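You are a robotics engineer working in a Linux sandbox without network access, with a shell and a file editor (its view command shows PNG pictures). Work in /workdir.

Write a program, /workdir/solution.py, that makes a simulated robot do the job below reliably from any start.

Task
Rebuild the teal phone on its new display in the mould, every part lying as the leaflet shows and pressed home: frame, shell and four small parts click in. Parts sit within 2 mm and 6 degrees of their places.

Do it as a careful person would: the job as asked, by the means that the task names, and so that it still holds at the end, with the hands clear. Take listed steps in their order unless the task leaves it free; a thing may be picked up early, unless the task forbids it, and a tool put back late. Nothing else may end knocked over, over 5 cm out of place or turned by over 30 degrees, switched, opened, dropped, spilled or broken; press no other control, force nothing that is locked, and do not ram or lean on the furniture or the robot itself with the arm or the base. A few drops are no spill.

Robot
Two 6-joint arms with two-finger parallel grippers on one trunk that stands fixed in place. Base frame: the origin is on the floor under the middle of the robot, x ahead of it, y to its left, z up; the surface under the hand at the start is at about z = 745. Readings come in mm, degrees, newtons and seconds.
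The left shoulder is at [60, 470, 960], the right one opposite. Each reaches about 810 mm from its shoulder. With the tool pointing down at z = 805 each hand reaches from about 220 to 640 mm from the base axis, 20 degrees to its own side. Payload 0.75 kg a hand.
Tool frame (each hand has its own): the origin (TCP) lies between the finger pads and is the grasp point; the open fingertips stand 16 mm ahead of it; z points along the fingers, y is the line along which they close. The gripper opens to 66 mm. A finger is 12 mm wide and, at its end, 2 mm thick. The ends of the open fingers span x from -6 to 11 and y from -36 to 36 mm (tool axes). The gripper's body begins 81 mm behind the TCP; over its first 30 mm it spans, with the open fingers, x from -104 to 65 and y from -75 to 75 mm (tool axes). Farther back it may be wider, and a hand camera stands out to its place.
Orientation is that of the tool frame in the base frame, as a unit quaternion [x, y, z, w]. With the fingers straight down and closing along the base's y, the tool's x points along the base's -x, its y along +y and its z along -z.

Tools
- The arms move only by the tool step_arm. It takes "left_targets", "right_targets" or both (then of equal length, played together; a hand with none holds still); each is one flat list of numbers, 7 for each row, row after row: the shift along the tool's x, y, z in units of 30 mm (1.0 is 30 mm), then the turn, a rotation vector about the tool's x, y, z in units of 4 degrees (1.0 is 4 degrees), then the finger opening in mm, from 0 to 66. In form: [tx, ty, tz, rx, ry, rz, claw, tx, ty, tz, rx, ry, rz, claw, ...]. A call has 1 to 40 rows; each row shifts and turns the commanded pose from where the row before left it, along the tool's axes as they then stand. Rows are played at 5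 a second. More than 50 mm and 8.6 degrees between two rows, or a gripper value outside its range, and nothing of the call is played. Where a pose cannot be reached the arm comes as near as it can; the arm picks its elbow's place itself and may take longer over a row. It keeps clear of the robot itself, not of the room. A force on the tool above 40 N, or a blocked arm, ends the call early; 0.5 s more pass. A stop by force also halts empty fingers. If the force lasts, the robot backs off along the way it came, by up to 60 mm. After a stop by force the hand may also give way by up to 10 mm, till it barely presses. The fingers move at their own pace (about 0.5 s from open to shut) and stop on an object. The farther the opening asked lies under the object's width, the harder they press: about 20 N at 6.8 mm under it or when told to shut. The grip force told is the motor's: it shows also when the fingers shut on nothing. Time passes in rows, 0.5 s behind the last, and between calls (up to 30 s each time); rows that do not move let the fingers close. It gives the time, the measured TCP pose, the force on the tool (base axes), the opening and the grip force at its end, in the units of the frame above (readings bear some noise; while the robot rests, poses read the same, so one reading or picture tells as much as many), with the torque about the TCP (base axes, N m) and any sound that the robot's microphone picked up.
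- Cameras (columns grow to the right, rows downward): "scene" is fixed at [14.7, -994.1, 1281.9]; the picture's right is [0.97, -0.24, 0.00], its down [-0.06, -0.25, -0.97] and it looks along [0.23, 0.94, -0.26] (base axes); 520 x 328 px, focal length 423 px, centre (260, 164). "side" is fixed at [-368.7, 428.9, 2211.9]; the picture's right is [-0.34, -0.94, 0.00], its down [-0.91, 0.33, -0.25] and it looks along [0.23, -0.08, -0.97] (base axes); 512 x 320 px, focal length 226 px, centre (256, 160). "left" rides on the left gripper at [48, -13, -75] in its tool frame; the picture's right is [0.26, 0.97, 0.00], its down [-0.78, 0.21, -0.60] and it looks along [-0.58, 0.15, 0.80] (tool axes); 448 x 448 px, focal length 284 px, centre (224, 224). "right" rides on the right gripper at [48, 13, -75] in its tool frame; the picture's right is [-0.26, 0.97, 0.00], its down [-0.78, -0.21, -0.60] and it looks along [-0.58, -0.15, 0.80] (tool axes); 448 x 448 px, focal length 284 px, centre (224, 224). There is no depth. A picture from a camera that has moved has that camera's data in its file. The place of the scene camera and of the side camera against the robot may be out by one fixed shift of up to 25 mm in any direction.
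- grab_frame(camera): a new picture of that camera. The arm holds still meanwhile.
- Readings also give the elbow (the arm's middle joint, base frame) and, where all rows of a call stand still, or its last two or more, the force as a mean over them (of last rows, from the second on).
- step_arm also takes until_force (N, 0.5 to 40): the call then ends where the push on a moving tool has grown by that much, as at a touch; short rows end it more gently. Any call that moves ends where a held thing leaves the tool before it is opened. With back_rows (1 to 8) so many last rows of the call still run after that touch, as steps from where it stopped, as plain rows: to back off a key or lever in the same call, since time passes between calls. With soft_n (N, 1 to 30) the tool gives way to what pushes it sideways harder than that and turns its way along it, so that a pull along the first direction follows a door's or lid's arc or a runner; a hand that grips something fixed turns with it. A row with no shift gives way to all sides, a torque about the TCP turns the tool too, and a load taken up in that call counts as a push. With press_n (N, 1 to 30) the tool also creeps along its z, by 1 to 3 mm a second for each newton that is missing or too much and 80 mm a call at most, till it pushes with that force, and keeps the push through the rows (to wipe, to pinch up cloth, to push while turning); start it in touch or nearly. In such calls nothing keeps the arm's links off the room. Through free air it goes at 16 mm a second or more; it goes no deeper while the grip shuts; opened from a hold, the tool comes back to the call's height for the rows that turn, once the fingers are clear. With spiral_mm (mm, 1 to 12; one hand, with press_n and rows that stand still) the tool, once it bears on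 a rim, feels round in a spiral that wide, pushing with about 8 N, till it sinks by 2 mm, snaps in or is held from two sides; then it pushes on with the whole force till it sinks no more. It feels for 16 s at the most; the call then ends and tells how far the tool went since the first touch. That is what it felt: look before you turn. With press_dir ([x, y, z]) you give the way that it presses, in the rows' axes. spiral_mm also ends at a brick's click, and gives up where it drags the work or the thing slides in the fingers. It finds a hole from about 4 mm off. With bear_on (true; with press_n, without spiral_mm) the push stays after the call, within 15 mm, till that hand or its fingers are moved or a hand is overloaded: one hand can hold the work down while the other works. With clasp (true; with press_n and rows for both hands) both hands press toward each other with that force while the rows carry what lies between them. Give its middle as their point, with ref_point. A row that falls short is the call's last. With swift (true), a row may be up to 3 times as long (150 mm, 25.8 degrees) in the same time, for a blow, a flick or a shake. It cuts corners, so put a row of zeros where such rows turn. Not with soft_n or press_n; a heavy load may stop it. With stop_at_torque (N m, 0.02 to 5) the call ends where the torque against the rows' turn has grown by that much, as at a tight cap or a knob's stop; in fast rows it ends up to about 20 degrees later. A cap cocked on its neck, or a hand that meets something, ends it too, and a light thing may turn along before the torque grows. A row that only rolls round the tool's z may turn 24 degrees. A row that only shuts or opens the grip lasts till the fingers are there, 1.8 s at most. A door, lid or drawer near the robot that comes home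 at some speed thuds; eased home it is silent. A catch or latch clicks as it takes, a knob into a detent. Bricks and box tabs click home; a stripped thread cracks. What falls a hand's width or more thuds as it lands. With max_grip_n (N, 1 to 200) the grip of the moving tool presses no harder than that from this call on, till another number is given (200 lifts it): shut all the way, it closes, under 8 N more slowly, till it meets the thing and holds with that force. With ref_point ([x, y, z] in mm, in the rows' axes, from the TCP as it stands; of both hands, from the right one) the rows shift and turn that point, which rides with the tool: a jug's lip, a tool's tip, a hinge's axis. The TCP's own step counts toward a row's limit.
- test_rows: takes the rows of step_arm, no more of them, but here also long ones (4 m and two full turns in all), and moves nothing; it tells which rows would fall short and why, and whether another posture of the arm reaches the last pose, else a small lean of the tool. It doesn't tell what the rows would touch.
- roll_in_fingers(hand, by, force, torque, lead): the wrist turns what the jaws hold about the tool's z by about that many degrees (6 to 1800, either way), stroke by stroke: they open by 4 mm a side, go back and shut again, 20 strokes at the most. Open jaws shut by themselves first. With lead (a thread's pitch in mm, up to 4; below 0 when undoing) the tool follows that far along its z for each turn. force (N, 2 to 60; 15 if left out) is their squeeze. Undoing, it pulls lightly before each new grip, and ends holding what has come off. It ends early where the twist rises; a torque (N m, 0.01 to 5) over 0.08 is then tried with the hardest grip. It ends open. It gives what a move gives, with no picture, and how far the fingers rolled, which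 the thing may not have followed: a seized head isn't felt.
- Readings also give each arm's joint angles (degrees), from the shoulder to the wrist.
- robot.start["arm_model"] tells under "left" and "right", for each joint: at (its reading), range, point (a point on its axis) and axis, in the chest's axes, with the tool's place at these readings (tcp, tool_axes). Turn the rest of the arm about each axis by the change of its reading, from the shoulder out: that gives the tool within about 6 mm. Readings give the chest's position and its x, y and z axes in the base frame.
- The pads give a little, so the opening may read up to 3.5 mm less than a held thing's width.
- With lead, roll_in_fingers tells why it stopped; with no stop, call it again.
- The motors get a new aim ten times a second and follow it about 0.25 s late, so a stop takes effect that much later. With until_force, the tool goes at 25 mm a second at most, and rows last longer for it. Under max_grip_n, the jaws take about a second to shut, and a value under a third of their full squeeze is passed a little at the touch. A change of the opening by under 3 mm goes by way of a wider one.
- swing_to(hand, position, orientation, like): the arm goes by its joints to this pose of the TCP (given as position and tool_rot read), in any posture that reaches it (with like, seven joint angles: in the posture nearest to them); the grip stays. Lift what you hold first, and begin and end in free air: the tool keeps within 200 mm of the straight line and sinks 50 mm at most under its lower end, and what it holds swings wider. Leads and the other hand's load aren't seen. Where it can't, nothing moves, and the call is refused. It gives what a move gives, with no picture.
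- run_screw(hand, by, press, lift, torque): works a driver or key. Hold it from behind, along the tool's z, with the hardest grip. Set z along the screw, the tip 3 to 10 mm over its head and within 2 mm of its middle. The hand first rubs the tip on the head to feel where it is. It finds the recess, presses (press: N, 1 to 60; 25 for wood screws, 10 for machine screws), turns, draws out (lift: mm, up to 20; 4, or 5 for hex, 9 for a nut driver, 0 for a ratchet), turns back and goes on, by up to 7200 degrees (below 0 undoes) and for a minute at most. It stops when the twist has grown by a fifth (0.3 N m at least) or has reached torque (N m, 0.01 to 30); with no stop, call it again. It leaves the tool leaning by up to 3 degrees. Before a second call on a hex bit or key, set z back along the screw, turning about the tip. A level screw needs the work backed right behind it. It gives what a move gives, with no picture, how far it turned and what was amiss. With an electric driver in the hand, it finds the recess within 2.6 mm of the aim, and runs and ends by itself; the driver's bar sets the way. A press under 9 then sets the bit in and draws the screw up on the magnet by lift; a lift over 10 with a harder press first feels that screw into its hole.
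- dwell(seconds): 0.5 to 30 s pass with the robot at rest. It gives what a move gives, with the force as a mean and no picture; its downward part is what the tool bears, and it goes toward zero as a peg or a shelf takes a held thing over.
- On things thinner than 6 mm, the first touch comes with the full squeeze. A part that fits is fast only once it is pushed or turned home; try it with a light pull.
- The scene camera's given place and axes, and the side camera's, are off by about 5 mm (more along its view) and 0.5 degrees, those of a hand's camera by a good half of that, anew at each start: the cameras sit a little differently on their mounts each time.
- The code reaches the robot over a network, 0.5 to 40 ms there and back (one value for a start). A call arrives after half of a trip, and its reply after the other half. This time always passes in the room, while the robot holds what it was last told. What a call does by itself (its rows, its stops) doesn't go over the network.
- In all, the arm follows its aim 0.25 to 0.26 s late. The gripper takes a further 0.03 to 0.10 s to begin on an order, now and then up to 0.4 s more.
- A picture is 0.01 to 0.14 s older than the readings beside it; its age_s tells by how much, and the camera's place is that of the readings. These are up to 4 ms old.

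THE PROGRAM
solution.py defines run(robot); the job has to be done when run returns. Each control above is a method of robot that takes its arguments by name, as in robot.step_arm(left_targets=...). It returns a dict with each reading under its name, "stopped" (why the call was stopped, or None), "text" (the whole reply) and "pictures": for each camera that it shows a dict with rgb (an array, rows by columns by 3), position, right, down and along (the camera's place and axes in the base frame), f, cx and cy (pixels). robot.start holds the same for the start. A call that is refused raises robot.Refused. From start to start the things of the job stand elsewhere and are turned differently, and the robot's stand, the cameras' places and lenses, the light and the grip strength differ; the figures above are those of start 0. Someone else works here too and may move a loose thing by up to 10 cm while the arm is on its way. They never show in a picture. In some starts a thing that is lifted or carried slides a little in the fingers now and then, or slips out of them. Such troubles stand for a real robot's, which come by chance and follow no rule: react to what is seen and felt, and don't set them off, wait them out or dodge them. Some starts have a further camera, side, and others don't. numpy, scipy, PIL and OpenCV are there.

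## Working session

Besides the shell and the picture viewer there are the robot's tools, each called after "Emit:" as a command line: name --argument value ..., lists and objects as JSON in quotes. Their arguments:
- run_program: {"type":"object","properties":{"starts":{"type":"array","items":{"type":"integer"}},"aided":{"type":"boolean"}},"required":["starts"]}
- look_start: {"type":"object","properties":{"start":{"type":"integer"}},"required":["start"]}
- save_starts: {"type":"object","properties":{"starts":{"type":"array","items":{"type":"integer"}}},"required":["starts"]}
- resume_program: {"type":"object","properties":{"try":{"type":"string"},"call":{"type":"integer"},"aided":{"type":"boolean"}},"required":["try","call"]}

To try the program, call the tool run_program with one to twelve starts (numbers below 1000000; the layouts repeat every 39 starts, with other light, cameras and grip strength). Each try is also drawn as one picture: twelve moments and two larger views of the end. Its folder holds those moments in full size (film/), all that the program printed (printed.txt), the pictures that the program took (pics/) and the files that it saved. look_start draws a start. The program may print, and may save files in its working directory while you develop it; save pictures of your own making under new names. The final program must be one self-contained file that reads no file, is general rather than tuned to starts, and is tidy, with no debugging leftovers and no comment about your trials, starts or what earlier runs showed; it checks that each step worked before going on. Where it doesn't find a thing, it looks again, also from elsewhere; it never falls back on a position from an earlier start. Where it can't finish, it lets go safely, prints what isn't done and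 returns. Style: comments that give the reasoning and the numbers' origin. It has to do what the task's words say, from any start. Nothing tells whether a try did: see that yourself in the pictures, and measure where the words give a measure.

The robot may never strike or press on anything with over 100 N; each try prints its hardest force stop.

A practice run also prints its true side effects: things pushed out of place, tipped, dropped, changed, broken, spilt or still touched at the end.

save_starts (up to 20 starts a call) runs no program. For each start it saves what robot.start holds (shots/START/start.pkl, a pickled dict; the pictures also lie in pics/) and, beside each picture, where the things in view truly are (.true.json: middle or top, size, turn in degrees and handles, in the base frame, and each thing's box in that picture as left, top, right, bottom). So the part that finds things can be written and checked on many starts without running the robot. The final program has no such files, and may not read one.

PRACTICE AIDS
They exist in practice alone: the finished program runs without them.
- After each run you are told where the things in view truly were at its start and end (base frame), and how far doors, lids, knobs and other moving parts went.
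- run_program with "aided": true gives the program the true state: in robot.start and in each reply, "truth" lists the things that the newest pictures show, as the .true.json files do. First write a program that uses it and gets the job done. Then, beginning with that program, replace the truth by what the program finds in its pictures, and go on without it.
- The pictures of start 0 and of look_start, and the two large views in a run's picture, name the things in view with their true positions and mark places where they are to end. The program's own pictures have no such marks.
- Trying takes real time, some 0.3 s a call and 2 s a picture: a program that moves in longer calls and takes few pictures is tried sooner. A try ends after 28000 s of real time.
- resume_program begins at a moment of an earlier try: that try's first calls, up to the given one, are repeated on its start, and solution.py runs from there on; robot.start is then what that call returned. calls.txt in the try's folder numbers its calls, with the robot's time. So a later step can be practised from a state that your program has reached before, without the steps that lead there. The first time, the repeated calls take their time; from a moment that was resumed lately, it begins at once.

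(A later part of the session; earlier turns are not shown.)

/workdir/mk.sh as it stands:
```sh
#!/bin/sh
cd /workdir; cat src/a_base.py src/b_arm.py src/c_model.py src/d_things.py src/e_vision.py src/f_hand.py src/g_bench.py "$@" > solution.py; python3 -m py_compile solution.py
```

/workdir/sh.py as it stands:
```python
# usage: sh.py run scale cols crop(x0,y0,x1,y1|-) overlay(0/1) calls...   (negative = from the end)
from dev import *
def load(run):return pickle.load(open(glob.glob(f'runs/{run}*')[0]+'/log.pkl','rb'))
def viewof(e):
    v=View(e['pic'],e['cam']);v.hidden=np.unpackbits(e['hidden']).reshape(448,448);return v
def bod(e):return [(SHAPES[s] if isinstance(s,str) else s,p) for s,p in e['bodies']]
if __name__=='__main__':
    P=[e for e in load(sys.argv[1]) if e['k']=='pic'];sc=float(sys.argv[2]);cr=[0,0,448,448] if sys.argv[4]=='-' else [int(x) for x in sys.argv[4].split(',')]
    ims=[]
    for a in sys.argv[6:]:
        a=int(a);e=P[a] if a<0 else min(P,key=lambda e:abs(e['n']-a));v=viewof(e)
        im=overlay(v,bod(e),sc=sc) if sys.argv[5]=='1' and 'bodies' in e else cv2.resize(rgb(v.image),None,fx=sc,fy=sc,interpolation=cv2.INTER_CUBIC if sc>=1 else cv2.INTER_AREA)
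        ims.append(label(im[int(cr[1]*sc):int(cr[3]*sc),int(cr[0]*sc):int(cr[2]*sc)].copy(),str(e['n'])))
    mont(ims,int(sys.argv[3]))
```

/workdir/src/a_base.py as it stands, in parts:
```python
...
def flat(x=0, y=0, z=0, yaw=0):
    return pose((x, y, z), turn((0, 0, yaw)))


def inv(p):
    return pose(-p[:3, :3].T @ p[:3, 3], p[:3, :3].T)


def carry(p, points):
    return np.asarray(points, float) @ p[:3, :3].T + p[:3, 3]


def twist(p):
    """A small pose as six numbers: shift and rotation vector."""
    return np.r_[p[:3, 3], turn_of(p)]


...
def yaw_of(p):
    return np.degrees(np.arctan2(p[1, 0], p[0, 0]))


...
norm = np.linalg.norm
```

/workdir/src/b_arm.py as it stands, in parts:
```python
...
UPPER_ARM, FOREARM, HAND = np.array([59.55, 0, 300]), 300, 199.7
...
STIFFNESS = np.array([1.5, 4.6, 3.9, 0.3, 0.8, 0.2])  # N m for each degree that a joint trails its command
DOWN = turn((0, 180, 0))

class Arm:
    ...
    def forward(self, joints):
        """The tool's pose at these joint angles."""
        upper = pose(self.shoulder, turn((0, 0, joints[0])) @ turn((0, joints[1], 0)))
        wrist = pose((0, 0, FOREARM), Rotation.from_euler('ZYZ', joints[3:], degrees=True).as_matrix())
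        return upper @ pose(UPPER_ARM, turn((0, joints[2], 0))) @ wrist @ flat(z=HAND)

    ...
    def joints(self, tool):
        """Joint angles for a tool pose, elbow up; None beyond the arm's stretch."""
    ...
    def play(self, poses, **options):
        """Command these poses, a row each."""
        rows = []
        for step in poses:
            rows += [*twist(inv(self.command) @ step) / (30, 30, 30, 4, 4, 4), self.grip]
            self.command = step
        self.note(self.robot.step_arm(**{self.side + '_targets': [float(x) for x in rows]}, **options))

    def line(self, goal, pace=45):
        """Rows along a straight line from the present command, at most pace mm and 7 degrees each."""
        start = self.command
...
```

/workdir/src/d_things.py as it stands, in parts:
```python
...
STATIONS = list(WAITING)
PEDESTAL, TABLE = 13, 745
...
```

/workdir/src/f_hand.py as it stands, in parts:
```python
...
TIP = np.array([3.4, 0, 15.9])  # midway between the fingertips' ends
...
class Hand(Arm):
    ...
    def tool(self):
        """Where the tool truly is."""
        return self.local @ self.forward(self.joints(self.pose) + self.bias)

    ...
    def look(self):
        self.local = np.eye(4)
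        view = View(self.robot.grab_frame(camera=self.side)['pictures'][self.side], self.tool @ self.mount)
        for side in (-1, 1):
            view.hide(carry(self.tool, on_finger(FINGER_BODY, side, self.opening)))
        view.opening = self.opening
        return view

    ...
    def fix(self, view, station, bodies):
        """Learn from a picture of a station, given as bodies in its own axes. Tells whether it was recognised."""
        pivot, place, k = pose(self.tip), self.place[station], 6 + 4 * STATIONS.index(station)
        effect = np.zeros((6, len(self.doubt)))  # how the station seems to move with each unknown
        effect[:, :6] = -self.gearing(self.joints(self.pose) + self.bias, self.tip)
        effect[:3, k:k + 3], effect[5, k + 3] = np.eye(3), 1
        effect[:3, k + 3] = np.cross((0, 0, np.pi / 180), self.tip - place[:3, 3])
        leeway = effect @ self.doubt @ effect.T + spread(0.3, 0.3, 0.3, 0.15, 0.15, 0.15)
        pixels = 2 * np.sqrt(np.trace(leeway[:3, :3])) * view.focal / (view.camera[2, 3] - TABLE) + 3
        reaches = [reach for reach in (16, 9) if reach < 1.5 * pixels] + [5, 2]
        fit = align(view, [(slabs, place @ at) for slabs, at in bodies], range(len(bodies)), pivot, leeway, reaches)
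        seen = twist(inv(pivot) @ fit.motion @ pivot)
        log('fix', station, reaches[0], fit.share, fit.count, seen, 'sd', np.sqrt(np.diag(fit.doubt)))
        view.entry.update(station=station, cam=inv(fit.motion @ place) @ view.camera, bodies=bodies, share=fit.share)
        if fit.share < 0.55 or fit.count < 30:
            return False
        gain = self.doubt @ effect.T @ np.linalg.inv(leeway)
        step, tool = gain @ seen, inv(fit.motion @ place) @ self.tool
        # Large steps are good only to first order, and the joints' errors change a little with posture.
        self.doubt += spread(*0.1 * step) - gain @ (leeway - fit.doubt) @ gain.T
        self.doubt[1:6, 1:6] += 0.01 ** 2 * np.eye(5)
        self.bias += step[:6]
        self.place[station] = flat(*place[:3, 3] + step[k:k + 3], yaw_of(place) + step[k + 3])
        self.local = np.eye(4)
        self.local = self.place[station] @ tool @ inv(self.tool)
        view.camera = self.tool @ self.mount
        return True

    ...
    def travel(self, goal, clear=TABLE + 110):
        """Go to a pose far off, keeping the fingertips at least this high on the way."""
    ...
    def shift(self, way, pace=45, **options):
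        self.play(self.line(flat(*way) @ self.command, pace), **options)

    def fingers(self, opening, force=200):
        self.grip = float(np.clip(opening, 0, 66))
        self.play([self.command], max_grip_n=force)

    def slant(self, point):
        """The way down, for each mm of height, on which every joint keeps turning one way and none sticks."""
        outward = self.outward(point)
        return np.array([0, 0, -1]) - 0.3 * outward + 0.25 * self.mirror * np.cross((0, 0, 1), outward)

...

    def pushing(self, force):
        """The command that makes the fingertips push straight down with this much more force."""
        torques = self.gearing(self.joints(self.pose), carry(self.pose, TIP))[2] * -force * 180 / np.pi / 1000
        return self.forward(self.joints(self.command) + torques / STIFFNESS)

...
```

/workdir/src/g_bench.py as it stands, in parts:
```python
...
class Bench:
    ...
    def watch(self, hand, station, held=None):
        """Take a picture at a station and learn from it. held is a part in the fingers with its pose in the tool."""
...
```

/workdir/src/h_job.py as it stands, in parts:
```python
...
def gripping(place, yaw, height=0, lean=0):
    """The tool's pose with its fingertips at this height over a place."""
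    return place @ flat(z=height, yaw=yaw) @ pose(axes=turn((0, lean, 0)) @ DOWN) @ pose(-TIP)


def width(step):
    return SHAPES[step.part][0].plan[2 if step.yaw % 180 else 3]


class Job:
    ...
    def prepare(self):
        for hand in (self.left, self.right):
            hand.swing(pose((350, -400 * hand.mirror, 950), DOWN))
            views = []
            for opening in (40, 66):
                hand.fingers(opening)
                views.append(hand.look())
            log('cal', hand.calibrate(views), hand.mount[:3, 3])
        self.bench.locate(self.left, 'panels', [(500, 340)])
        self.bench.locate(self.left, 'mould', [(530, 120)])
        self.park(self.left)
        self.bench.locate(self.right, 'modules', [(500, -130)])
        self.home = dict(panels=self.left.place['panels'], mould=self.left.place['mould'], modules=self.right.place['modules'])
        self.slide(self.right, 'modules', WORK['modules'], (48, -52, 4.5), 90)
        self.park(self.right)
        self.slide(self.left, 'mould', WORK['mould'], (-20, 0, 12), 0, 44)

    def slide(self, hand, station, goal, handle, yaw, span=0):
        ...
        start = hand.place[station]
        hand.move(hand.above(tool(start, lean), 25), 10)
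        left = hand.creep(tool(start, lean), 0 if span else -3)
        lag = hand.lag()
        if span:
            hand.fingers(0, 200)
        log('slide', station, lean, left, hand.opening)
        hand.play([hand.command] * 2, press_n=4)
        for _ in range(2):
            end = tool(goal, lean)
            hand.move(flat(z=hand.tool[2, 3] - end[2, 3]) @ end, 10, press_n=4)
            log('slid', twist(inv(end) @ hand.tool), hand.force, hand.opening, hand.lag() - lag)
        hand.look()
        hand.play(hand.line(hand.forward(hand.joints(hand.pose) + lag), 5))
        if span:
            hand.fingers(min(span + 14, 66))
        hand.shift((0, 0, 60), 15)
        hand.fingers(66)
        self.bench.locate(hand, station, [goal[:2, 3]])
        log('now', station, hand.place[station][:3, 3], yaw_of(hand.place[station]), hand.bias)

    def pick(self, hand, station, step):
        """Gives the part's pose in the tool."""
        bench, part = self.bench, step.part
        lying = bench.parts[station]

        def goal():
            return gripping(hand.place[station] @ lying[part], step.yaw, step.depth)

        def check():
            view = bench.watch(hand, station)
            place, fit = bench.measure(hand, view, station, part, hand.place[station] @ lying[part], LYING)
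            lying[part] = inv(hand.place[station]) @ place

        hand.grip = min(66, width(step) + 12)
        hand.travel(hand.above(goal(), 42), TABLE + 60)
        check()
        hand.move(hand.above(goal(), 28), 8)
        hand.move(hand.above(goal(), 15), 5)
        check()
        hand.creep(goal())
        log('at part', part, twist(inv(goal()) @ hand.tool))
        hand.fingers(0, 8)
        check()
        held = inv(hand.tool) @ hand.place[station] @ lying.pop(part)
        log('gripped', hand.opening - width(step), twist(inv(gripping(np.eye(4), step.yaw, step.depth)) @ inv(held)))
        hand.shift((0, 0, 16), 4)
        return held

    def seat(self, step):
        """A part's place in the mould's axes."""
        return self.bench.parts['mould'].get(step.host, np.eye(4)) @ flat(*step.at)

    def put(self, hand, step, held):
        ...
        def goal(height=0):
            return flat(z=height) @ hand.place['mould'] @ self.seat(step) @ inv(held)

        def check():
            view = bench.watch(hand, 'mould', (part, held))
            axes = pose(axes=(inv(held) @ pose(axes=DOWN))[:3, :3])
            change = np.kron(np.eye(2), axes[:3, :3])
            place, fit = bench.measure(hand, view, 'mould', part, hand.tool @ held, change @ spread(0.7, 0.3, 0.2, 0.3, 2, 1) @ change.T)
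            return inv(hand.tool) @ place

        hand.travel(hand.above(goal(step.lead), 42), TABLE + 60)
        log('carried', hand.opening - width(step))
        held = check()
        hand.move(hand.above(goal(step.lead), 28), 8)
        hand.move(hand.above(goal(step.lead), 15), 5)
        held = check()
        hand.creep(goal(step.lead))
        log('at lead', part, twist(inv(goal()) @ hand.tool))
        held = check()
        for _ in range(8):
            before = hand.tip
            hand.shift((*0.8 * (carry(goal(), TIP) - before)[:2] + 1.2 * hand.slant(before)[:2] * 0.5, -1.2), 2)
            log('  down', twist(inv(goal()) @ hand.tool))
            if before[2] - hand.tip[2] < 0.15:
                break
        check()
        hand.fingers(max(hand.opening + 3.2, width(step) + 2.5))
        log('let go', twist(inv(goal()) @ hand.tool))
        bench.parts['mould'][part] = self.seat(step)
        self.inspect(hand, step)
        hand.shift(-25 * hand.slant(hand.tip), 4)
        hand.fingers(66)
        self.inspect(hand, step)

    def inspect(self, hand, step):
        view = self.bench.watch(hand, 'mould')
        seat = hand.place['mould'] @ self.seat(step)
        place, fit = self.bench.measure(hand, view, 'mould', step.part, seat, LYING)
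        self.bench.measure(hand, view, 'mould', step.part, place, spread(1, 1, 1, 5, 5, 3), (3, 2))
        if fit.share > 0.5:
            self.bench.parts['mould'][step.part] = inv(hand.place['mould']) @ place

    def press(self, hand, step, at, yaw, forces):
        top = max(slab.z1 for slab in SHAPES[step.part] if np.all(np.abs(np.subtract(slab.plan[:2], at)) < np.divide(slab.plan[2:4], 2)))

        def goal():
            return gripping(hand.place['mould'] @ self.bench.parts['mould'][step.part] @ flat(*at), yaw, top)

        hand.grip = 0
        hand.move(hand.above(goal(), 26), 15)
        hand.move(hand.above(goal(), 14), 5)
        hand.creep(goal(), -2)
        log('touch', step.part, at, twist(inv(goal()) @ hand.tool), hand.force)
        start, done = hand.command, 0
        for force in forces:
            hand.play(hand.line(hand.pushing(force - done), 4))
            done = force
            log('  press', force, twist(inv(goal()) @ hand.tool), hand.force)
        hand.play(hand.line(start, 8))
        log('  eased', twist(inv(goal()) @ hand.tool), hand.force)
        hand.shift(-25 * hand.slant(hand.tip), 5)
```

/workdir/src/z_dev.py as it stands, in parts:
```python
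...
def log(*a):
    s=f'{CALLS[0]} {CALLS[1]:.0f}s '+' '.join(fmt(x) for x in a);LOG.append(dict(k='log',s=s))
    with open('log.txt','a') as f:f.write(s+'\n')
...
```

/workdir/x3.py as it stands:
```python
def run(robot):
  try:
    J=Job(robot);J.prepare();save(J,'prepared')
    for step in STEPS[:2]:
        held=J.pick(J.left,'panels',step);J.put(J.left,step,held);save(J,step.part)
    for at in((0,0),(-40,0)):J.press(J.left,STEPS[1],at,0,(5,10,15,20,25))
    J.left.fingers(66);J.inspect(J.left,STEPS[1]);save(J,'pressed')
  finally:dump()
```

View /workdir/v/a.png

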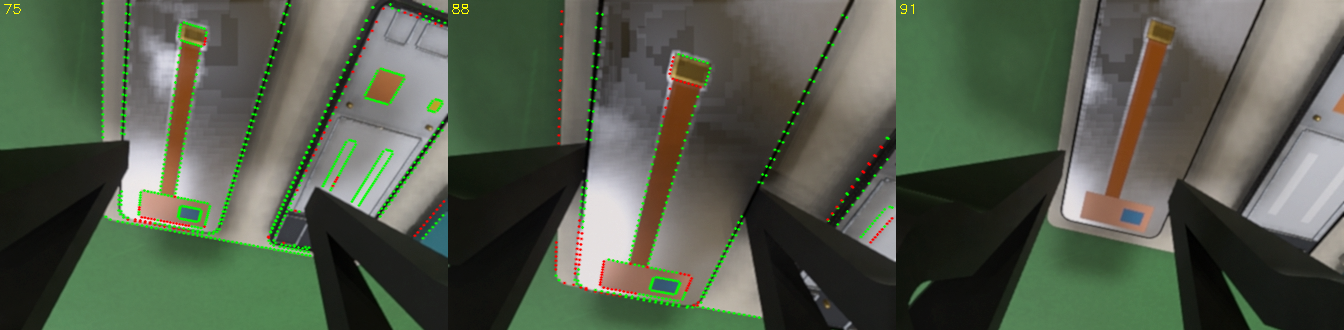

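```bash
cd /workdir; sed -i "s|def load(run):.*|def load(run):return pickle.load(open(f'runs/{run}/log.pkl','rb'))|" sh.py; cat > tr.py <<'E'
from sh import *
L=load(sys.argv[1]);a,b=int(sys.argv[2]),int(sys.argv[3]);last=None
for e in L:
    if e['k']=='arm' and a<=e['n']<=b:
        tip=carry(e['tool'],TIP);c=carry(e['cmd'],TIP);r=carry(e['pose'],TIP)
        print(e['n'],f"{e['t']:.1f}",'tip',tip.round(1),'d',(r-last[0]).round(1) if last else '','dcmd',(c-last[1]).round(1) if last else '','tilt',(e['tool'][:2,2]*57.3).round(1),'F',e['F'],e['op'],e['ff']);last=(r,c)
E
python3 tr.py 016_start2 53 64; python3 tr.py 016_start26 76 90
```

```text
53 57.4 tip [521.4 133.  782. ] d  dcmd  tilt [-0.2  0.4] F [ 4.8 -3.3  0.7] 57.9 0.0
54 58.5 tip [520.4 132.1 777.7] d [-1.  -0.9 -4.3] dcmd [-2.2 -0.8 -4. ] tilt [0.  0.3] F [ 4.1 -3.   1.4] 57.9 0.0
55 59.6 tip [519.2 131.3 775.3] d [-1.2 -0.8 -2.4] dcmd [-2.8 -0.1 -4. ] tilt [0.  0.2] F [ 3.1 -1.6  1. ] 57.9 0.1
56 60.7 tip [515.5 133.2 766.1] d [-3.6  1.9 -9.2] dcmd [-2.5  0.5 -4. ] tilt [-0.3  0.5] F [ 5.9 -4.1  0.9] 57.9 0.1
57 61.6 tip [512.1 132.6 761.3] d [-3.5 -0.5 -4.9] dcmd [-2.  -1.1 -2.8] tilt [-0.6  0.7] F [ 6.4 -4.6  0.1] 57.9 0.1
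58 62.3 tip [512.1 132.6 761.3] d [0. 0. 0.] dcmd [ 0.  -0.8 -0.8] tilt [-0.6  0.7] F [-3.8  2.7  0.7] 57.9 0.1
59 63.0 tip [511.5 131.4 762.1] d [-0.6 -1.2  0.8] dcmd [ 0.  -0.8 -0.8] tilt [-0.6  0.7] F [-8.   7.4  1.9] 57.9 0.0
60 63.8 tip [512.  131.1 762.4] d [ 0.5 -0.3  0.4] dcmd [ 0.6  0.2 -1.1] tilt [-0.4  0.5] F [-9.4  7.9  1.1] 57.9 0.0
61 65.2 tip [512.1 130.4 762.9] d [ 0.1 -0.7  0.5] dcmd [0. 0. 0.] tilt [-0.5  0.4] F [-12.5   9.5   2.5] 43.8 33.3
62 66.1 tip [512.2 130.3 762.7] d [ 0.1 -0.1 -0.2] dcmd [0. 0. 0.] tilt [-0.5  0.4] F [-12.1   9.4   9.1] 43.8 32.8
63 72.2 tip [316.1 -13.7 762.9] d [-199.  -142.2    0.8] dcmd [-232.5 -155.5    0.5] tilt [ 1.4 -0.3] F [ 1.1 12.2  6.8] 43.8 33.4
64 73.5 tip [298.6 -19.6 762.2] d [-17.7  -5.9  -0.6] dcmd [-32.2  -9.4   0.3] tilt [0.3 0.1] F [ 3.8 10.4  3.8] 44.0 33.3
76 93.4 tip [424.5 372.8 784.8] d  dcmd  tilt [-0.1  0.2] F [-0.5 -0.2  2.1] 65.8 0.0
77 94.5 tip [421.9 371.2 774.4] d [ -2.6  -1.4 -10.4] dcmd [ -5.   -1.7 -12.2] tilt [0.2 0.1] F [1.4 0.1 2.3] 65.8 0.1
79 96.1 tip [417.4 370.7 769.1] d [-3.8 -0.5 -5.3] dcmd [-3.2 -0.6 -4. ] tilt [-0.3  0.2] F [ 1.6 -0.5  1.4] 65.8 0.0
80 97.3 tip [416.4 369.5 765.7] d [-1.  -1.2 -3.4] dcmd [-1.7 -0.8 -4. ] tilt [-0.2  0.1] F [ 1.1 -1.1  4.3] 65.8 0.1
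81 98.2 tip [414.7 369.2 762.2] d [-1.6 -0.2 -3.5] dcmd [-1.5 -0.1 -3.2] tilt [-0.3  0. ] F [ 1.3 -0.4  3. ] 65.8 0.1
82 98.9 tip [413.7 369.1 760.4] d [-1.  -0.1 -1.8] dcmd [-0.7 -0.1 -1.8] tilt [-0.3  0. ] F [0.9 0.1 2.9] 65.8 0.0
83 99.7 tip [413.3 369.1 758.8] d [-0.4  0.1 -1.6] dcmd [-0.2 -0.1 -1.1] tilt [-0.2  0. ] F [1.  0.3 3.5] 65.8 0.0
84 100.4 tip [413.1 369.2 758.7] d [-0.2  0.1 -0.1] dcmd [-0.2 -0.3 -0.7] tilt [-0.3  0. ] F [0.6 0.9 2.7] 65.8 0.1
85 101.1 tip [412.8 369.4 758.1] d [-0.3  0.2 -0.6] dcmd [-0.  -0.4 -0.7] tilt [-0.3  0. ] F [-0.3  0.2  3.2] 65.8 0.0
86 101.8 tip [412.4 368.6 757. ] d [-0.4 -0.9 -1.2] dcmd [ 0.1 -0.6 -0.7] tilt [-0.4  0.1] F [0.6 1.2 2.7] 65.8 0.1
87 103.2 tip [412.5 367.2 755.9] d [ 0.2 -1.3 -1. ] dcmd [0. 0. 0.] tilt [-0.1 -0.2] F [ 0.5 -0.1  4.1] 58.7 7.3
89 105.0 tip [408.4 368.7 763. ] d [-4.1  1.1  7. ] dcmd [ 0.  0. 16.] tilt [-1.6 -0.3] F [ 4.1 -1.4 -4.6] 59.0 0.0
90 106.1 tip [405.6 357.7 800.7] d [ -3.6 -12.   37.9] dcmd [-120.6 -432.5   55.2] tilt [-1.6 -0.1] F [ 4.4  1.8 -0.3] 38.9 0.0
```

```bash
cd /workdir; python3 tr.py 016_start2 84 90; python3 sh.py 016_start2 1 4 0,0,448,380 1 52 65 73 90
```

```text
84 94.2 tip [404.9 372.4 758.9] d  dcmd  tilt [-0.1 -0.1] F [ 0.9 -1.3  3. ] 65.5 0.1
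85 94.9 tip [404.8 371.9 758.4] d [-0.1 -0.5 -0.5] dcmd [-0.1 -0.8 -0.7] tilt [-0.1 -0.1] F [1.  0.2 3.5] 65.5 0.0
86 96.1 tip [404.6 371.2 758.1] d [-0.3 -0.7 -0.3] dcmd [0. 0. 0.] tilt [-0. -0.] F [ 1.2 -0.2  2.5] 58.5 6.2
88 97.8 tip [400.5 372.4 765.5] d [-4.2  0.9  7.2] dcmd [ 0.  0. 16.] tilt [-1.   0.5] F [ 4.3 -0.9 -5.4] 58.5 6.5
89 100.7 tip [306.1 -44.3 823.2] d [-100.9 -416.6   58.1] dcmd [-103.1 -417.2   57.3] tilt [0. 0.] F [-5.1 11.9 -0.7] 58.5 6.2
```

View /workdir/v/a.png

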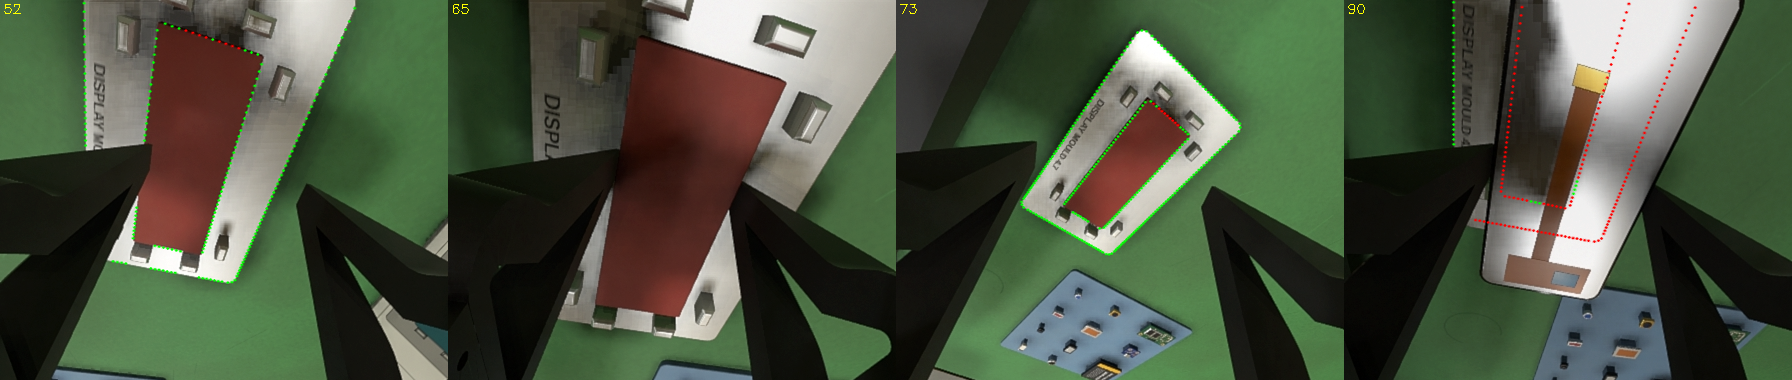

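```bash
cd /workdir; python3 - <<'E'
import re
def sub(f,a,b):
    s=open(f).read();assert a in s,a;open(f,'w').write(s.replace(a,b))
F='/workdir/src/f_hand.py'
sub(F,"view.opening = self.opening","view.opening = self.grip")
sub(F,'''        self.place[station] = flat(*place[:3, 3] + step[k:k + 3], yaw_of(place) + step[k + 3])
''','''        for name, change in zip(STATIONS, step[6:].reshape(-1, 4)):
            if name in self.place:
                self.place[name] = flat(*self.place[name][:3, 3] + change[:3], yaw_of(self.place[name]) + change[3])
''')
sub(F,"fit.count < 30","fit.count < 12")
s=open(F).read();a=s.index('    def slant(');b=s.index('    def pushing(')
s=s[:a]+'''    def bearings(self, point):
        """Level directions at a point, inward and sideways, and how far the tool goes each way for a mm of descent.

        On this slant shoulder, elbow and waist all keep turning one way, so none of them sticks. Going inward
        at twice the rate, the shoulder would stand still."""
        outward, reach = self.outward(point), norm((point - self.shoulder)[:2])
        elbow_alone = np.tan(np.arccos(min(reach / (norm(UPPER_ARM) + FOREARM), 0.97)))
        return np.array([-outward, self.mirror * np.cross((0, 0, 1), outward)]), np.array([min(0.3, elbow_alone / 2), 0.2])

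    def slant(self, point):
        ways, rates = self.bearings(point)
        return rates @ ways - (0, 0, 1)

    def above(self, goal, height):
        return flat(*-height * self.slant(goal[:3, 3])) @ goal

    def edge_down(self, drop, aside):
        """One short step down, and as nearly so far aside as no joint has to turn back for."""
        ways, rates = self.bearings(self.tip)
        end = flat(*np.clip(ways @ aside, 0, 2.2 * drop * rates) @ ways - (0, 0, drop)) @ self.command
        # The arm ignores changes of under 1 mm; a brief lift within the joints' stiction makes it take notice.
        self.play([flat(z=2.3) @ end, end] if drop < 2.2 else self.line(end, 4))

    def creep(self, goal, height=0):
        """Come down the slant towards goal, to this height over it or until something is in the way."""
        target, slant, stalled = carry(goal, TIP), self.slant(goal[:3, 3]), 0
        for _ in range(25):
            before = self.tip
            left = before[2] - target[2]
            if left < height + 0.25 or stalled > 2.5:
                break
            drop = np.clip(0.45 * (left - height), 0.6, 4)
            self.edge_down(drop, drop * slant + 0.8 * (target - left * slant - before))
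            stalled = stalled + drop if before[2] - self.tip[2] < 0.2 * drop else 0
        self.relax()
        return self.tip[2] - target[2]

    def relax(self):
        """After a descent, take the joints' commands back to the middle of their stiction, where they don't creep on."""
        self.play([self.forward(self.joints(self.command) - STICTION * (self.mirror, 1, 1, 0, -1, self.mirror))])

    def rise(self, height):
        """Go straight up from rest. Shoulder and wrist are first brought to the brink of turning, to start together."""
        brink = self.forward(self.joints(self.command) - STICTION * (0, 1, 0, 0, -1, 0))
        self.play([brink] + [flat(z=z) @ brink for z in (3, 6, *np.linspace(10, height, 3))])

'''+s[b:]
open(F,'w').write(s)
A='/workdir/src/b_arm.py'
sub(A,"DOWN = turn","STICTION = np.array([0.15, 0.6, 0.4, 0.12, 0.2, 0.25])  # degrees that its command must lead before a joint turns\nDOWN = turn")
sub(A,'''for x in rows]}, **options))
''','''for x in rows]}, **options))
        if self.stopped:
            self.command = self.pose
''')
J='/workdir/src/h_job.py'
sub(J,'''        for _ in range(2):
            end = tool(goal, lean)
''','''        end = tool(goal, lean)
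        for _ in range(5):
            if norm((end - hand.tool)[:2, 3]) < 4:
                break
''')
sub(J,'''        hand.look()
        hand.play(hand.line(hand.forward''','''        hand.play(hand.line(hand.forward''')
sub(J,"        hand.shift((0, 0, 16), 4)\n","        hand.rise(22)\n        log('risen', hand.tip - before)\n")
sub(J,"        held = inv(hand.tool) @ hand.place[station] @ lying.pop(part)\n","        held, before = inv(hand.tool) @ hand.place[station] @ lying.pop(part), hand.tip\n")
s=open(J).read();a=s.index("        hand.creep(goal(step.lead))");b=s.index('    def inspect(')
s=s[:a]+'''        hand.creep(goal(step.lead))
        log('at lead', part, twist(inv(goal()) @ hand.tool))
        held = check()
        hand.play([hand.forward(hand.joints(hand.command) + STICTION * (0, 1, 0, 0, -1, 0))])
        for _ in range(10):
            before = hand.tip
            hand.edge_down(1.2, 0.8 * (carry(goal(), TIP) - before))
            log('  down', twist(inv(goal()) @ hand.tool), hand.force)
            if before[2] - hand.tip[2] < 0.15:
                break
        hand.relax()
        check()
        hand.fingers(max(hand.opening + 3.2, width(step) + (3 if width(step) < 50 else 7)))
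        log('let go', twist(inv(goal()) @ hand.tool))
        bench.parts['mould'][part] = self.seat(step)
        self.inspect(hand, step)
        before = hand.tip
        hand.rise(25)
        log('risen', hand.tip - before)
        hand.fingers(66)
        self.inspect(hand, step)

    def preview(self, hand, step):
        hand.travel(hand.above(gripping(hand.place['mould'] @ self.seat(step), step.yaw), 60), TABLE + 80)
        self.bench.watch(hand, 'mould')

'''+s[b:]
s=s.replace("        hand.shift(-25 * hand.slant(hand.tip), 5)\n","        hand.rise(22)\n")
s=s.replace("        hand.grip = 0\n","        hand.fingers(0, 8)\n")
open(J,'w').write(s)
sub('/workdir/x3.py',"        held=J.pick","        if step.part=='display':J.preview(J.left,step)\n        held=J.pick")
E
./mk.sh src/h_job.py src/z_dev.py x3.py
```

```text
(no output)
```

Emit:
run_program --starts '[2,29]'

```text
start 2: the program ran to its end; ended at 193 s after 183 calls; force stops 0; side effects: none; picture: runs/017_start2/film.png
truly, at the start (base frame, mm): small display middle [404.0, 367.0, 759.0], turned -100.0 degrees; earpiece middle [425.0, -142.0, 760.0], turned -83.0 degrees; selfie camera middle [431.0, -187.0, 760.0], turned -83.0 degrees; vibration motor middle [420.0, -96.0, 760.0], turned -83.0 degrees; main board middle [554.0, -86.0, 759.0], turned -83.0 degrees; charging board middle [560.0, -141.0, 760.0], turned -83.0 degrees; headphone jack middle [437.0, -239.0, 760.0], turned -83.0 degrees; slim battery middle [569.0, -215.0, 760.0], turned -83.0 degrees; mid frame middle [493.0, 351.0, 760.0], turned -100.0 degrees; main camera middle [475.0, -89.0, 760.0], turned -83.0 degrees; shield lid middle [482.0, -141.0, 759.0], turned -83.0 degrees; loudspeaker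 middle [488.0, -194.0, 760.0], turned -83.0 degrees; teal phone shell middle [581.0, 334.0, 762.0], turned -100.0 degrees; module rest middle [507.0, -164.0, 751.0], turned -83.0 degrees; display mould middle [510.0, 105.0, 758.0], turned -90.0 degrees; panel rest middle [493.0, 351.0, 751.0], turned -100.0 degrees
truly, at the end (base frame, mm): small display middle [282.0, -45.0, 768.0], turned -89.0 degrees; earpiece middle [364.0, -249.0, 760.0], turned -88.0 degrees; selfie camera middle [366.0, -295.0, 760.0], turned -88.0 degrees; vibration motor middle [362.0, -203.0, 760.0], turned -88.0 degrees; main board middle [496.0, -203.0, 759.0], turned -88.0 degrees; charging board middle [498.0, -259.0, 760.0], turned -88.0 degrees; headphone jack middle [368.0, -347.0, 760.0], turned -88.0 degrees; slim battery middle [501.0, -333.0, 760.0], turned -88.0 degrees; mid frame middle [282.0, -45.0, 771.0], turned -89.0 degrees; main camera middle [418.0, -201.0, 760.0], turned -88.0 degrees; shield lid middle [420.0, -253.0, 759.0], turned -88.0 degrees; loudspeaker middle [422.0, -307.0, 760.0], turned -88.0 degrees; teal phone shell middle [581.0, 334.0, 762.0], turned -100.0 degrees; camera glass middle [424.0, -359.0, 759.0], turned -88.0 degrees; display mould middle [282.0, -45.0, 758.0], turned -89.0 degrees; module rest middle [443.0, -278.0, 751.0], turned -88.0 degrees

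start 29: the program crashed; ended at 165 s after 153 calls; force stops 0; side effects: none; picture: runs/017_start29/film.png
truly, at the start (base frame, mm): small display middle [343.0, 434.0, 759.0], turned -106.0 degrees; earpiece middle [393.0, -98.0, 760.0], turned -76.0 degrees; selfie camera middle [405.0, -143.0, 760.0], turned -76.0 degrees; vibration motor middle [382.0, -54.0, 760.0], turned -76.0 degrees; main board middle [513.0, -26.0, 759.0], turned -76.0 degrees; charging board middle [527.0, -80.0, 760.0], turned -76.0 degrees; headphone jack middle [418.0, -193.0, 760.0], turned -76.0 degrees; slim battery middle [545.0, -152.0, 760.0], turned -76.0 degrees; mid frame middle [429.0, 409.0, 760.0], turned -106.0 degrees; main camera middle [436.0, -40.0, 760.0], turned -76.0 degrees; shield lid middle [449.0, -90.0, 759.0], turned -76.0 degrees; loudspeaker middle [462.0, -142.0, 760.0], turned -76.0 degrees; teal phone shell middle [516.0, 384.0, 762.0], turned -106.0 degrees; module rest middle [477.0, -110.0, 751.0], turned -76.0 degrees; display mould middle [510.0, 155.0, 758.0], turned -90.0 degrees; panel rest middle [429.0, 409.0, 751.0], turned -106.0 degrees
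truly, at the end (base frame, mm): small display middle [291.0, -49.0, 768.0], turned -90.0 degrees; earpiece middle [351.0, -248.0, 760.0], turned -82.0 degrees; selfie camera middle [357.0, -293.0, 760.0], turned -82.0 degrees; vibration motor middle [344.0, -202.0, 760.0], turned -82.0 degrees; main board middle [478.0, -190.0, 759.0], turned -82.0 degrees; charging board middle [486.0, -245.0, 760.0], turned -82.0 degrees; headphone jack middle [363.0, -345.0, 760.0], turned -82.0 degrees; slim battery middle [495.0, -319.0, 760.0], turned -82.0 degrees; mid frame middle [291.0, -57.0, 773.0], turned -90.0 degrees; main camera middle [400.0, -194.0, 760.0], turned -82.0 degrees; shield lid middle [407.0, -246.0, 759.0], turned -82.0 degrees; loudspeaker middle [414.0, -300.0, 760.0], turned -82.0 degrees; teal phone shell middle [516.0, 384.0, 762.0], turned -106.0 degrees; camera glass middle [421.0, -351.0, 759.0], turned -82.0 degrees; display mould middle [290.0, -49.0, 758.0], turned -90.0 degrees; module rest middle [432.0, -269.0, 751.0], turned -82.0 degrees
Traceback (most recent call last):
  File "solution.py", line 1008, in run
    held=J.pick(J.left,'panels',step);J.put(J.left,step,held);save(J,step.part)
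                                      ~~~~~^^^^^^^^^^^^^^^^^^
  File "solution.py", line 923, in put
    self.inspect(hand, step)
    ~~~~~~~~~~~~^^^^^^^^^^^^
  File "solution.py", line 935, in inspect
    view = self.bench.watch(hand, 'mould')
  File "solution.py", line 756, in watch
    raise Trouble(f'the {station} is not where it was')
<run_path>.Trouble: the mould is not where it was
```

```bash
cd /workdir; sed -n '/SAVED prepared/,$p' runs/017_start2/log.txt | sed 's/ sd .*//' | cut -c1-150; echo; sed -n '/SAVED display/,$p' runs/017_start29/log.txt | cut -c1-150
```

```text
73 84s SAVED prepared
75 85s fix mould 9 0.98 181 [0.32 0.02 0.65 -0.11 0.05 -0.04]
77 88s fix panels 9 0.88 683 [-1.81 -1.02 -0.45 0.23 0.37 -0.27]
77 88s measure display 0.90 299 [0.03 0.01 0.00 0.00 0.00 -0.01]
80 91s fix panels 9 0.86 493 [-0.50 -0.40 0.11 0.03 0.14 0.08]
80 91s measure display 0.86 312 [-0.01 0.00 0.01 0.00 0.00 0.01]
85 96s at part display [0.71 -0.10 -0.13 0.21 0.01 0.29]
87 97s fix panels 9 0.79 364 [0.14 0.39 0.29 0.02 -0.02 -0.04]
87 97s measure display 0.84 293 [-0.04 -0.00 0.01 0.00 0.01 0.00]
87 97s gripped -0.20 [1.39 -0.02 -0.20 0.44 0.06 0.23]
88 99s risen [-2.36 0.50 20.4]
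89 102s carried -0.20
90 102s fix mould 5 1.00 27 [-0.19 -0.31 0.29 -0.07 0.06 0.11]
90 102s measure display 0.84 294 [-0.17 -0.02 0.02 0.04 0.07 0.03]
93 105s fix mould 9 1.00 67 [-0.43 -0.64 0.79 -0.07 0.06 -0.02]
93 105s measure display 0.94 329 [0.03 0.01 -0.01 -0.23 0.07 -0.01]
100 111s at lead display [1.88 0.71 -6.13 0.31 0.51 -0.13]
101 111s fix mould 9 1.00 78 [-0.31 -0.56 0.50 -0.11 -0.05 -0.07]
101 111s measure display 0.91 318 [0.00 0.00 0.00 -0.06 0.07 -0.01]
103 113s   down [0.45 1.13 -8.35 0.46 0.31 -0.20] [-2.20 5.80 0.80]
105 114s fix mould 9 1.00 67 [-0.23 -0.10 0.25 0.05 -0.01 -0.05]
105 114s measure display 0.91 319 [-0.00 0.00 0.00 -0.04 0.00 0.00]
106 114s let go [-0.93 1.97 -8.77 0.34 -0.22 -0.21]
107 114s fix mould 9 0.87 331 [-0.07 0.88 1.02 -0.14 0.27 -0.08]
107 114s measure display 0.89 327 [0.05 0.02 0.02 0.01 -0.01 -0.01]
107 114s measure display 0.91 333 [-0.11 -0.03 0.15 0.29 -0.04 0.03]
108 116s risen [-0.47 1.12 18.5]
110 117s fix mould 5 0.78 307 [0.11 0.58 0.55 -0.06 0.18 0.05]
110 117s measure display 0.75 276 [0.14 0.04 0.02 0.00 -0.01 0.00]
110 117s measure display 0.77 284 [-0.17 -0.03 0.26 0.28 -0.11 0.02]
110 117s SAVED display
112 121s fix panels 9 0.86 505 [-0.07 2.05 -1.17 0.25 0.06 0.04]
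112 121s measure frame 0.95 343 [-0.00 -0.02 -0.01 -0.00 0.00 -0.02]
115 124s fix panels 9 0.87 426 [-0.06 -0.25 -0.41 0.15 -0.15 -0.05]
115 124s measure frame 0.90 344 [0.01 -0.01 -0.01 -0.00 0.00 -0.02]
122 130s at part frame [0.58 1.51 -2.42 0.23 0.12 0.16]
124 132s fix panels 9 0.86 361 [1.68 -0.35 0.33 0.12 0.06 -0.09]
124 132s measure frame 0.92 344 [0.00 0.00 -0.00 -0.00 0.00 -0.00]
124 132s gripped -4.10 [0.36 -0.09 -2.11 0.03 0.18 -0.17]
125 134s risen [-1.31 0.01 18.2]
126 137s carried -4.10
127 137s fix mould 5 1.00 25 [0.58 0.13 -0.21 0.05 -0.14 0.06]
127 137s measure frame 0.87 327 [-0.07 0.00 0.03 -0.14 0.11 0.04]
130 140s fix mould 9 0.98 63 [-0.75 -0.70 -0.47 -0.16 -0.34 0.07]
130 140s measure frame 0.80 298 [-0.01 0.02 0.01 0.16 -0.03 0.00]
139 148s at lead frame [0.17 -0.48 -4.35 0.19 0.08 0.25]
140 148s fix mould 9 1.00 73 [0.09 -0.62 -0.05 -0.08 0.04 -0.05]
140 148s measure frame 0.87 330 [-0.01 0.01 -0.04 -0.11 0.05 0.00]
142 149s   down [0.57 -0.76 -3.73 -0.03 0.05 0.16] [-1.80 7.50 1.30]
143 150s   down [0.67 -0.95 -3.25 -0.11 0.13 0.16] [-2.60 5.50 2.70]
144 151s   down [0.67 -0.66 -2.25 -0.11 0.13 0.17] [-3.20 11.2 3.30]
145 152s   down [-0.34 -0.08 -2.23 -0.12 -0.03 0.16] [-0.80 1.30 5.70]
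146 153s TEXT ['heard: snap'] None
147 153s fix mould 9 1.00 73 [0.19 -0.44 0.08 -0.06 0.02 0.07]
147 153s measure frame 0.87 324 [-1.17 -0.04 -0.03 0.03 -0.08 -0.01]
148 154s let go [-0.67 0.53 -1.82 -0.35 -0.44 0.28]
149 154s fix mould 9 0.86 364 [0.23 0.55 0.89 0.17 0.12 -0.15]
149 154s measure frame 0.82 324 [-0.00 0.01 0.01 0.00 -0.00 0.01]
149 154s measure frame 0.85 336 [-0.00 -0.04 0.34 0.27 -0.43 -0.03]
150 156s risen [-0.86 3.27 16.6]
152 157s fix mould 5 0.86 383 [0.52 0.27 0.69 0.19 0.16 -0.16]
152 157s measure frame 0.82 321 [-0.00 0.03 0.01 0.00 -0.00 0.02]
152 157s measure frame 0.86 337 [-0.06 -0.04 0.49 -0.19 -0.22 -0.03]
152 157s SAVED frame
161 170s touch frame (0, 0) [-0.57 0.45 -1.30 0.03 -0.06 0.35] [1.20 -1.90 -1.30]
162 171s   press 5 [0.04 0.12 0.41 -0.05 -0.30 0.37] [4.80 -9.60 5.40]
163 172s   press 10 [0.14 0.04 0.50 -0.04 -0.14 0.37] [0.50 -2.00 8.30]
164 173s   press 15 [0.03 -0.03 0.57 -0.12 0.11 0.44] [-2.90 6.10 12.6]
165 174s   press 20 [0.02 -0.04 0.76 -0.29 -0.05 0.46] [1.30 -2.70 18.7]
166 175s   press 25 [0.11 -0.13 0.85 -0.37 0.03 0.45] [0.60 -2.20 22.1]
167 177s   eased [-0.05 0.14 0.22 0.20 -0.07 0.36] [-1.80 1.20 -0.80]
174 184s touch frame (-40, 0) [-2.59 3.35 -13.4 -0.43 -0.43 0.09] [2.20 -3.70 -4.30]
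175 185s   press 5 [-1.99 3.45 -12.6 -0.42 -0.43 0.10] [0.10 -2.50 -2.20]
176 186s   press 10 [-0.26 2.28 -10.5 -0.33 -0.20 0.11] [2.40 -5.00 -1.20]
177 187s   press 15 [1.14 2.32 -10.2 -0.31 0.13 0.27] [-0.20 -1.90 1.80]
178 188s   press 20 [3.58 0.99 -2.70 0.06 1.08 0.28] [-1.90 2.90 1.60]
179 189s   press 25 [4.69 0.71 1.09 0.24 1.40 0.29] [-1.40 3.20 5.50]
180 190s   eased [-1.36 2.39 -11.0 -0.17 -0.04 0.09] [1.50 -2.50 -3.50]
183 193s fix mould 5 0.88 464 [-0.18 0.78 -0.54 -0.24 0.34 0.02]
183 193s measure frame 0.81 365 [-0.07 0.06 0.01 0.00 -0.00 -0.03]
183 193s measure frame 0.86 385 [-0.37 -0.05 0.81 -0.16 0.29 -0.01]
183 193s SAVED pressed

115 127s SAVED display
117 131s fix panels 9 0.86 532 [0.11 -0.41 0.11 -0.17 -0.26 -0.15] sd [0.07 0.07 0.07 0.06 0.06 0.03]
117 131s measure frame 0.94 363 [-0.02 -0.03 -0.01 -0.00 0.00 0.01]
120 134s fix panels 9 0.86 401 [0.02 -0.13 -0.10 -0.17 -0.21 -0.03] sd [0.03 0.03 0.05 0.05 0.08 0.03]
120 134s measure frame 0.91 346 [-0.00 -0.01 -0.01 -0.00 0.00 -0.01]
127 141s at part frame [-0.82 0.41 0.04 0.24 -0.13 0.26]
129 142s fix panels 9 0.87 378 [0.47 -0.26 0.06 -0.03 -0.05 -0.16] sd [0.02 0.03 0.05 0.05 0.07 0.03]
129 142s measure frame 0.89 342 [0.00 0.00 0.00 0.00 -0.00 -0.00]
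129 142s gripped -0.90 [0.05 -0.10 0.41 -0.08 -0.20 0.27]
130 144s risen [-2.45 0.80 19.6]
131 148s TEXT ['stopped in row 13 (left hand): the held thing left the tool; the commanded pose is now the measured one'] stopped in row 13 (left hand
131 148s carried -12.30
132 148s fix mould 5 1.00 25 [0.34 0.01 -0.08 0.04 -0.08 0.20] sd [0.24 0.45 0.39 0.16 0.14 0.13]
132 148s measure frame 0.13 47 [-1.03 -0.53 -0.01 0.01 -0.03 -1.11]
135 151s fix mould 9 0.97 58 [-0.08 0.10 -0.70 0.07 0.02 0.15] sd [0.14 0.49 0.09 0.12 0.15 0.07]
135 151s measure frame 0.17 32 [-1.32 -0.75 0.19 -0.35 7.89 -1.88]
146 161s at lead frame [-3.78 0.21 -5.83 -0.23 7.82 1.79]
147 161s fix mould 9 0.94 51 [0.27 0.01 -0.02 0.05 -0.02 0.10] sd [0.11 0.53 0.08 0.12 0.15 0.08]
147 161s measure frame 0.14 27 [0.15 -0.33 0.16 -0.34 5.64 0.71]
149 163s   down [-6.49 0.28 -4.12 -0.15 13.4 1.30] [-0.20 3.90 7.50]
151 164s fix mould 9 0.96 53 [0.29 0.02 0.03 0.17 -0.03 0.01] sd [0.11 0.57 0.08 0.11 0.15 0.08]
151 164s measure frame 0.15 28 [-0.03 -0.07 -0.02 -0.13 1.76 0.53]
152 165s let go [-7.97 1.78 -5.40 -0.46 12.8 1.29]
153 165s fix mould 9 0.44 180 [0.49 0.73 1.38 0.36 -0.28 0.25] sd [0.03 0.08 0.08 0.08 0.09 0.05]
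```

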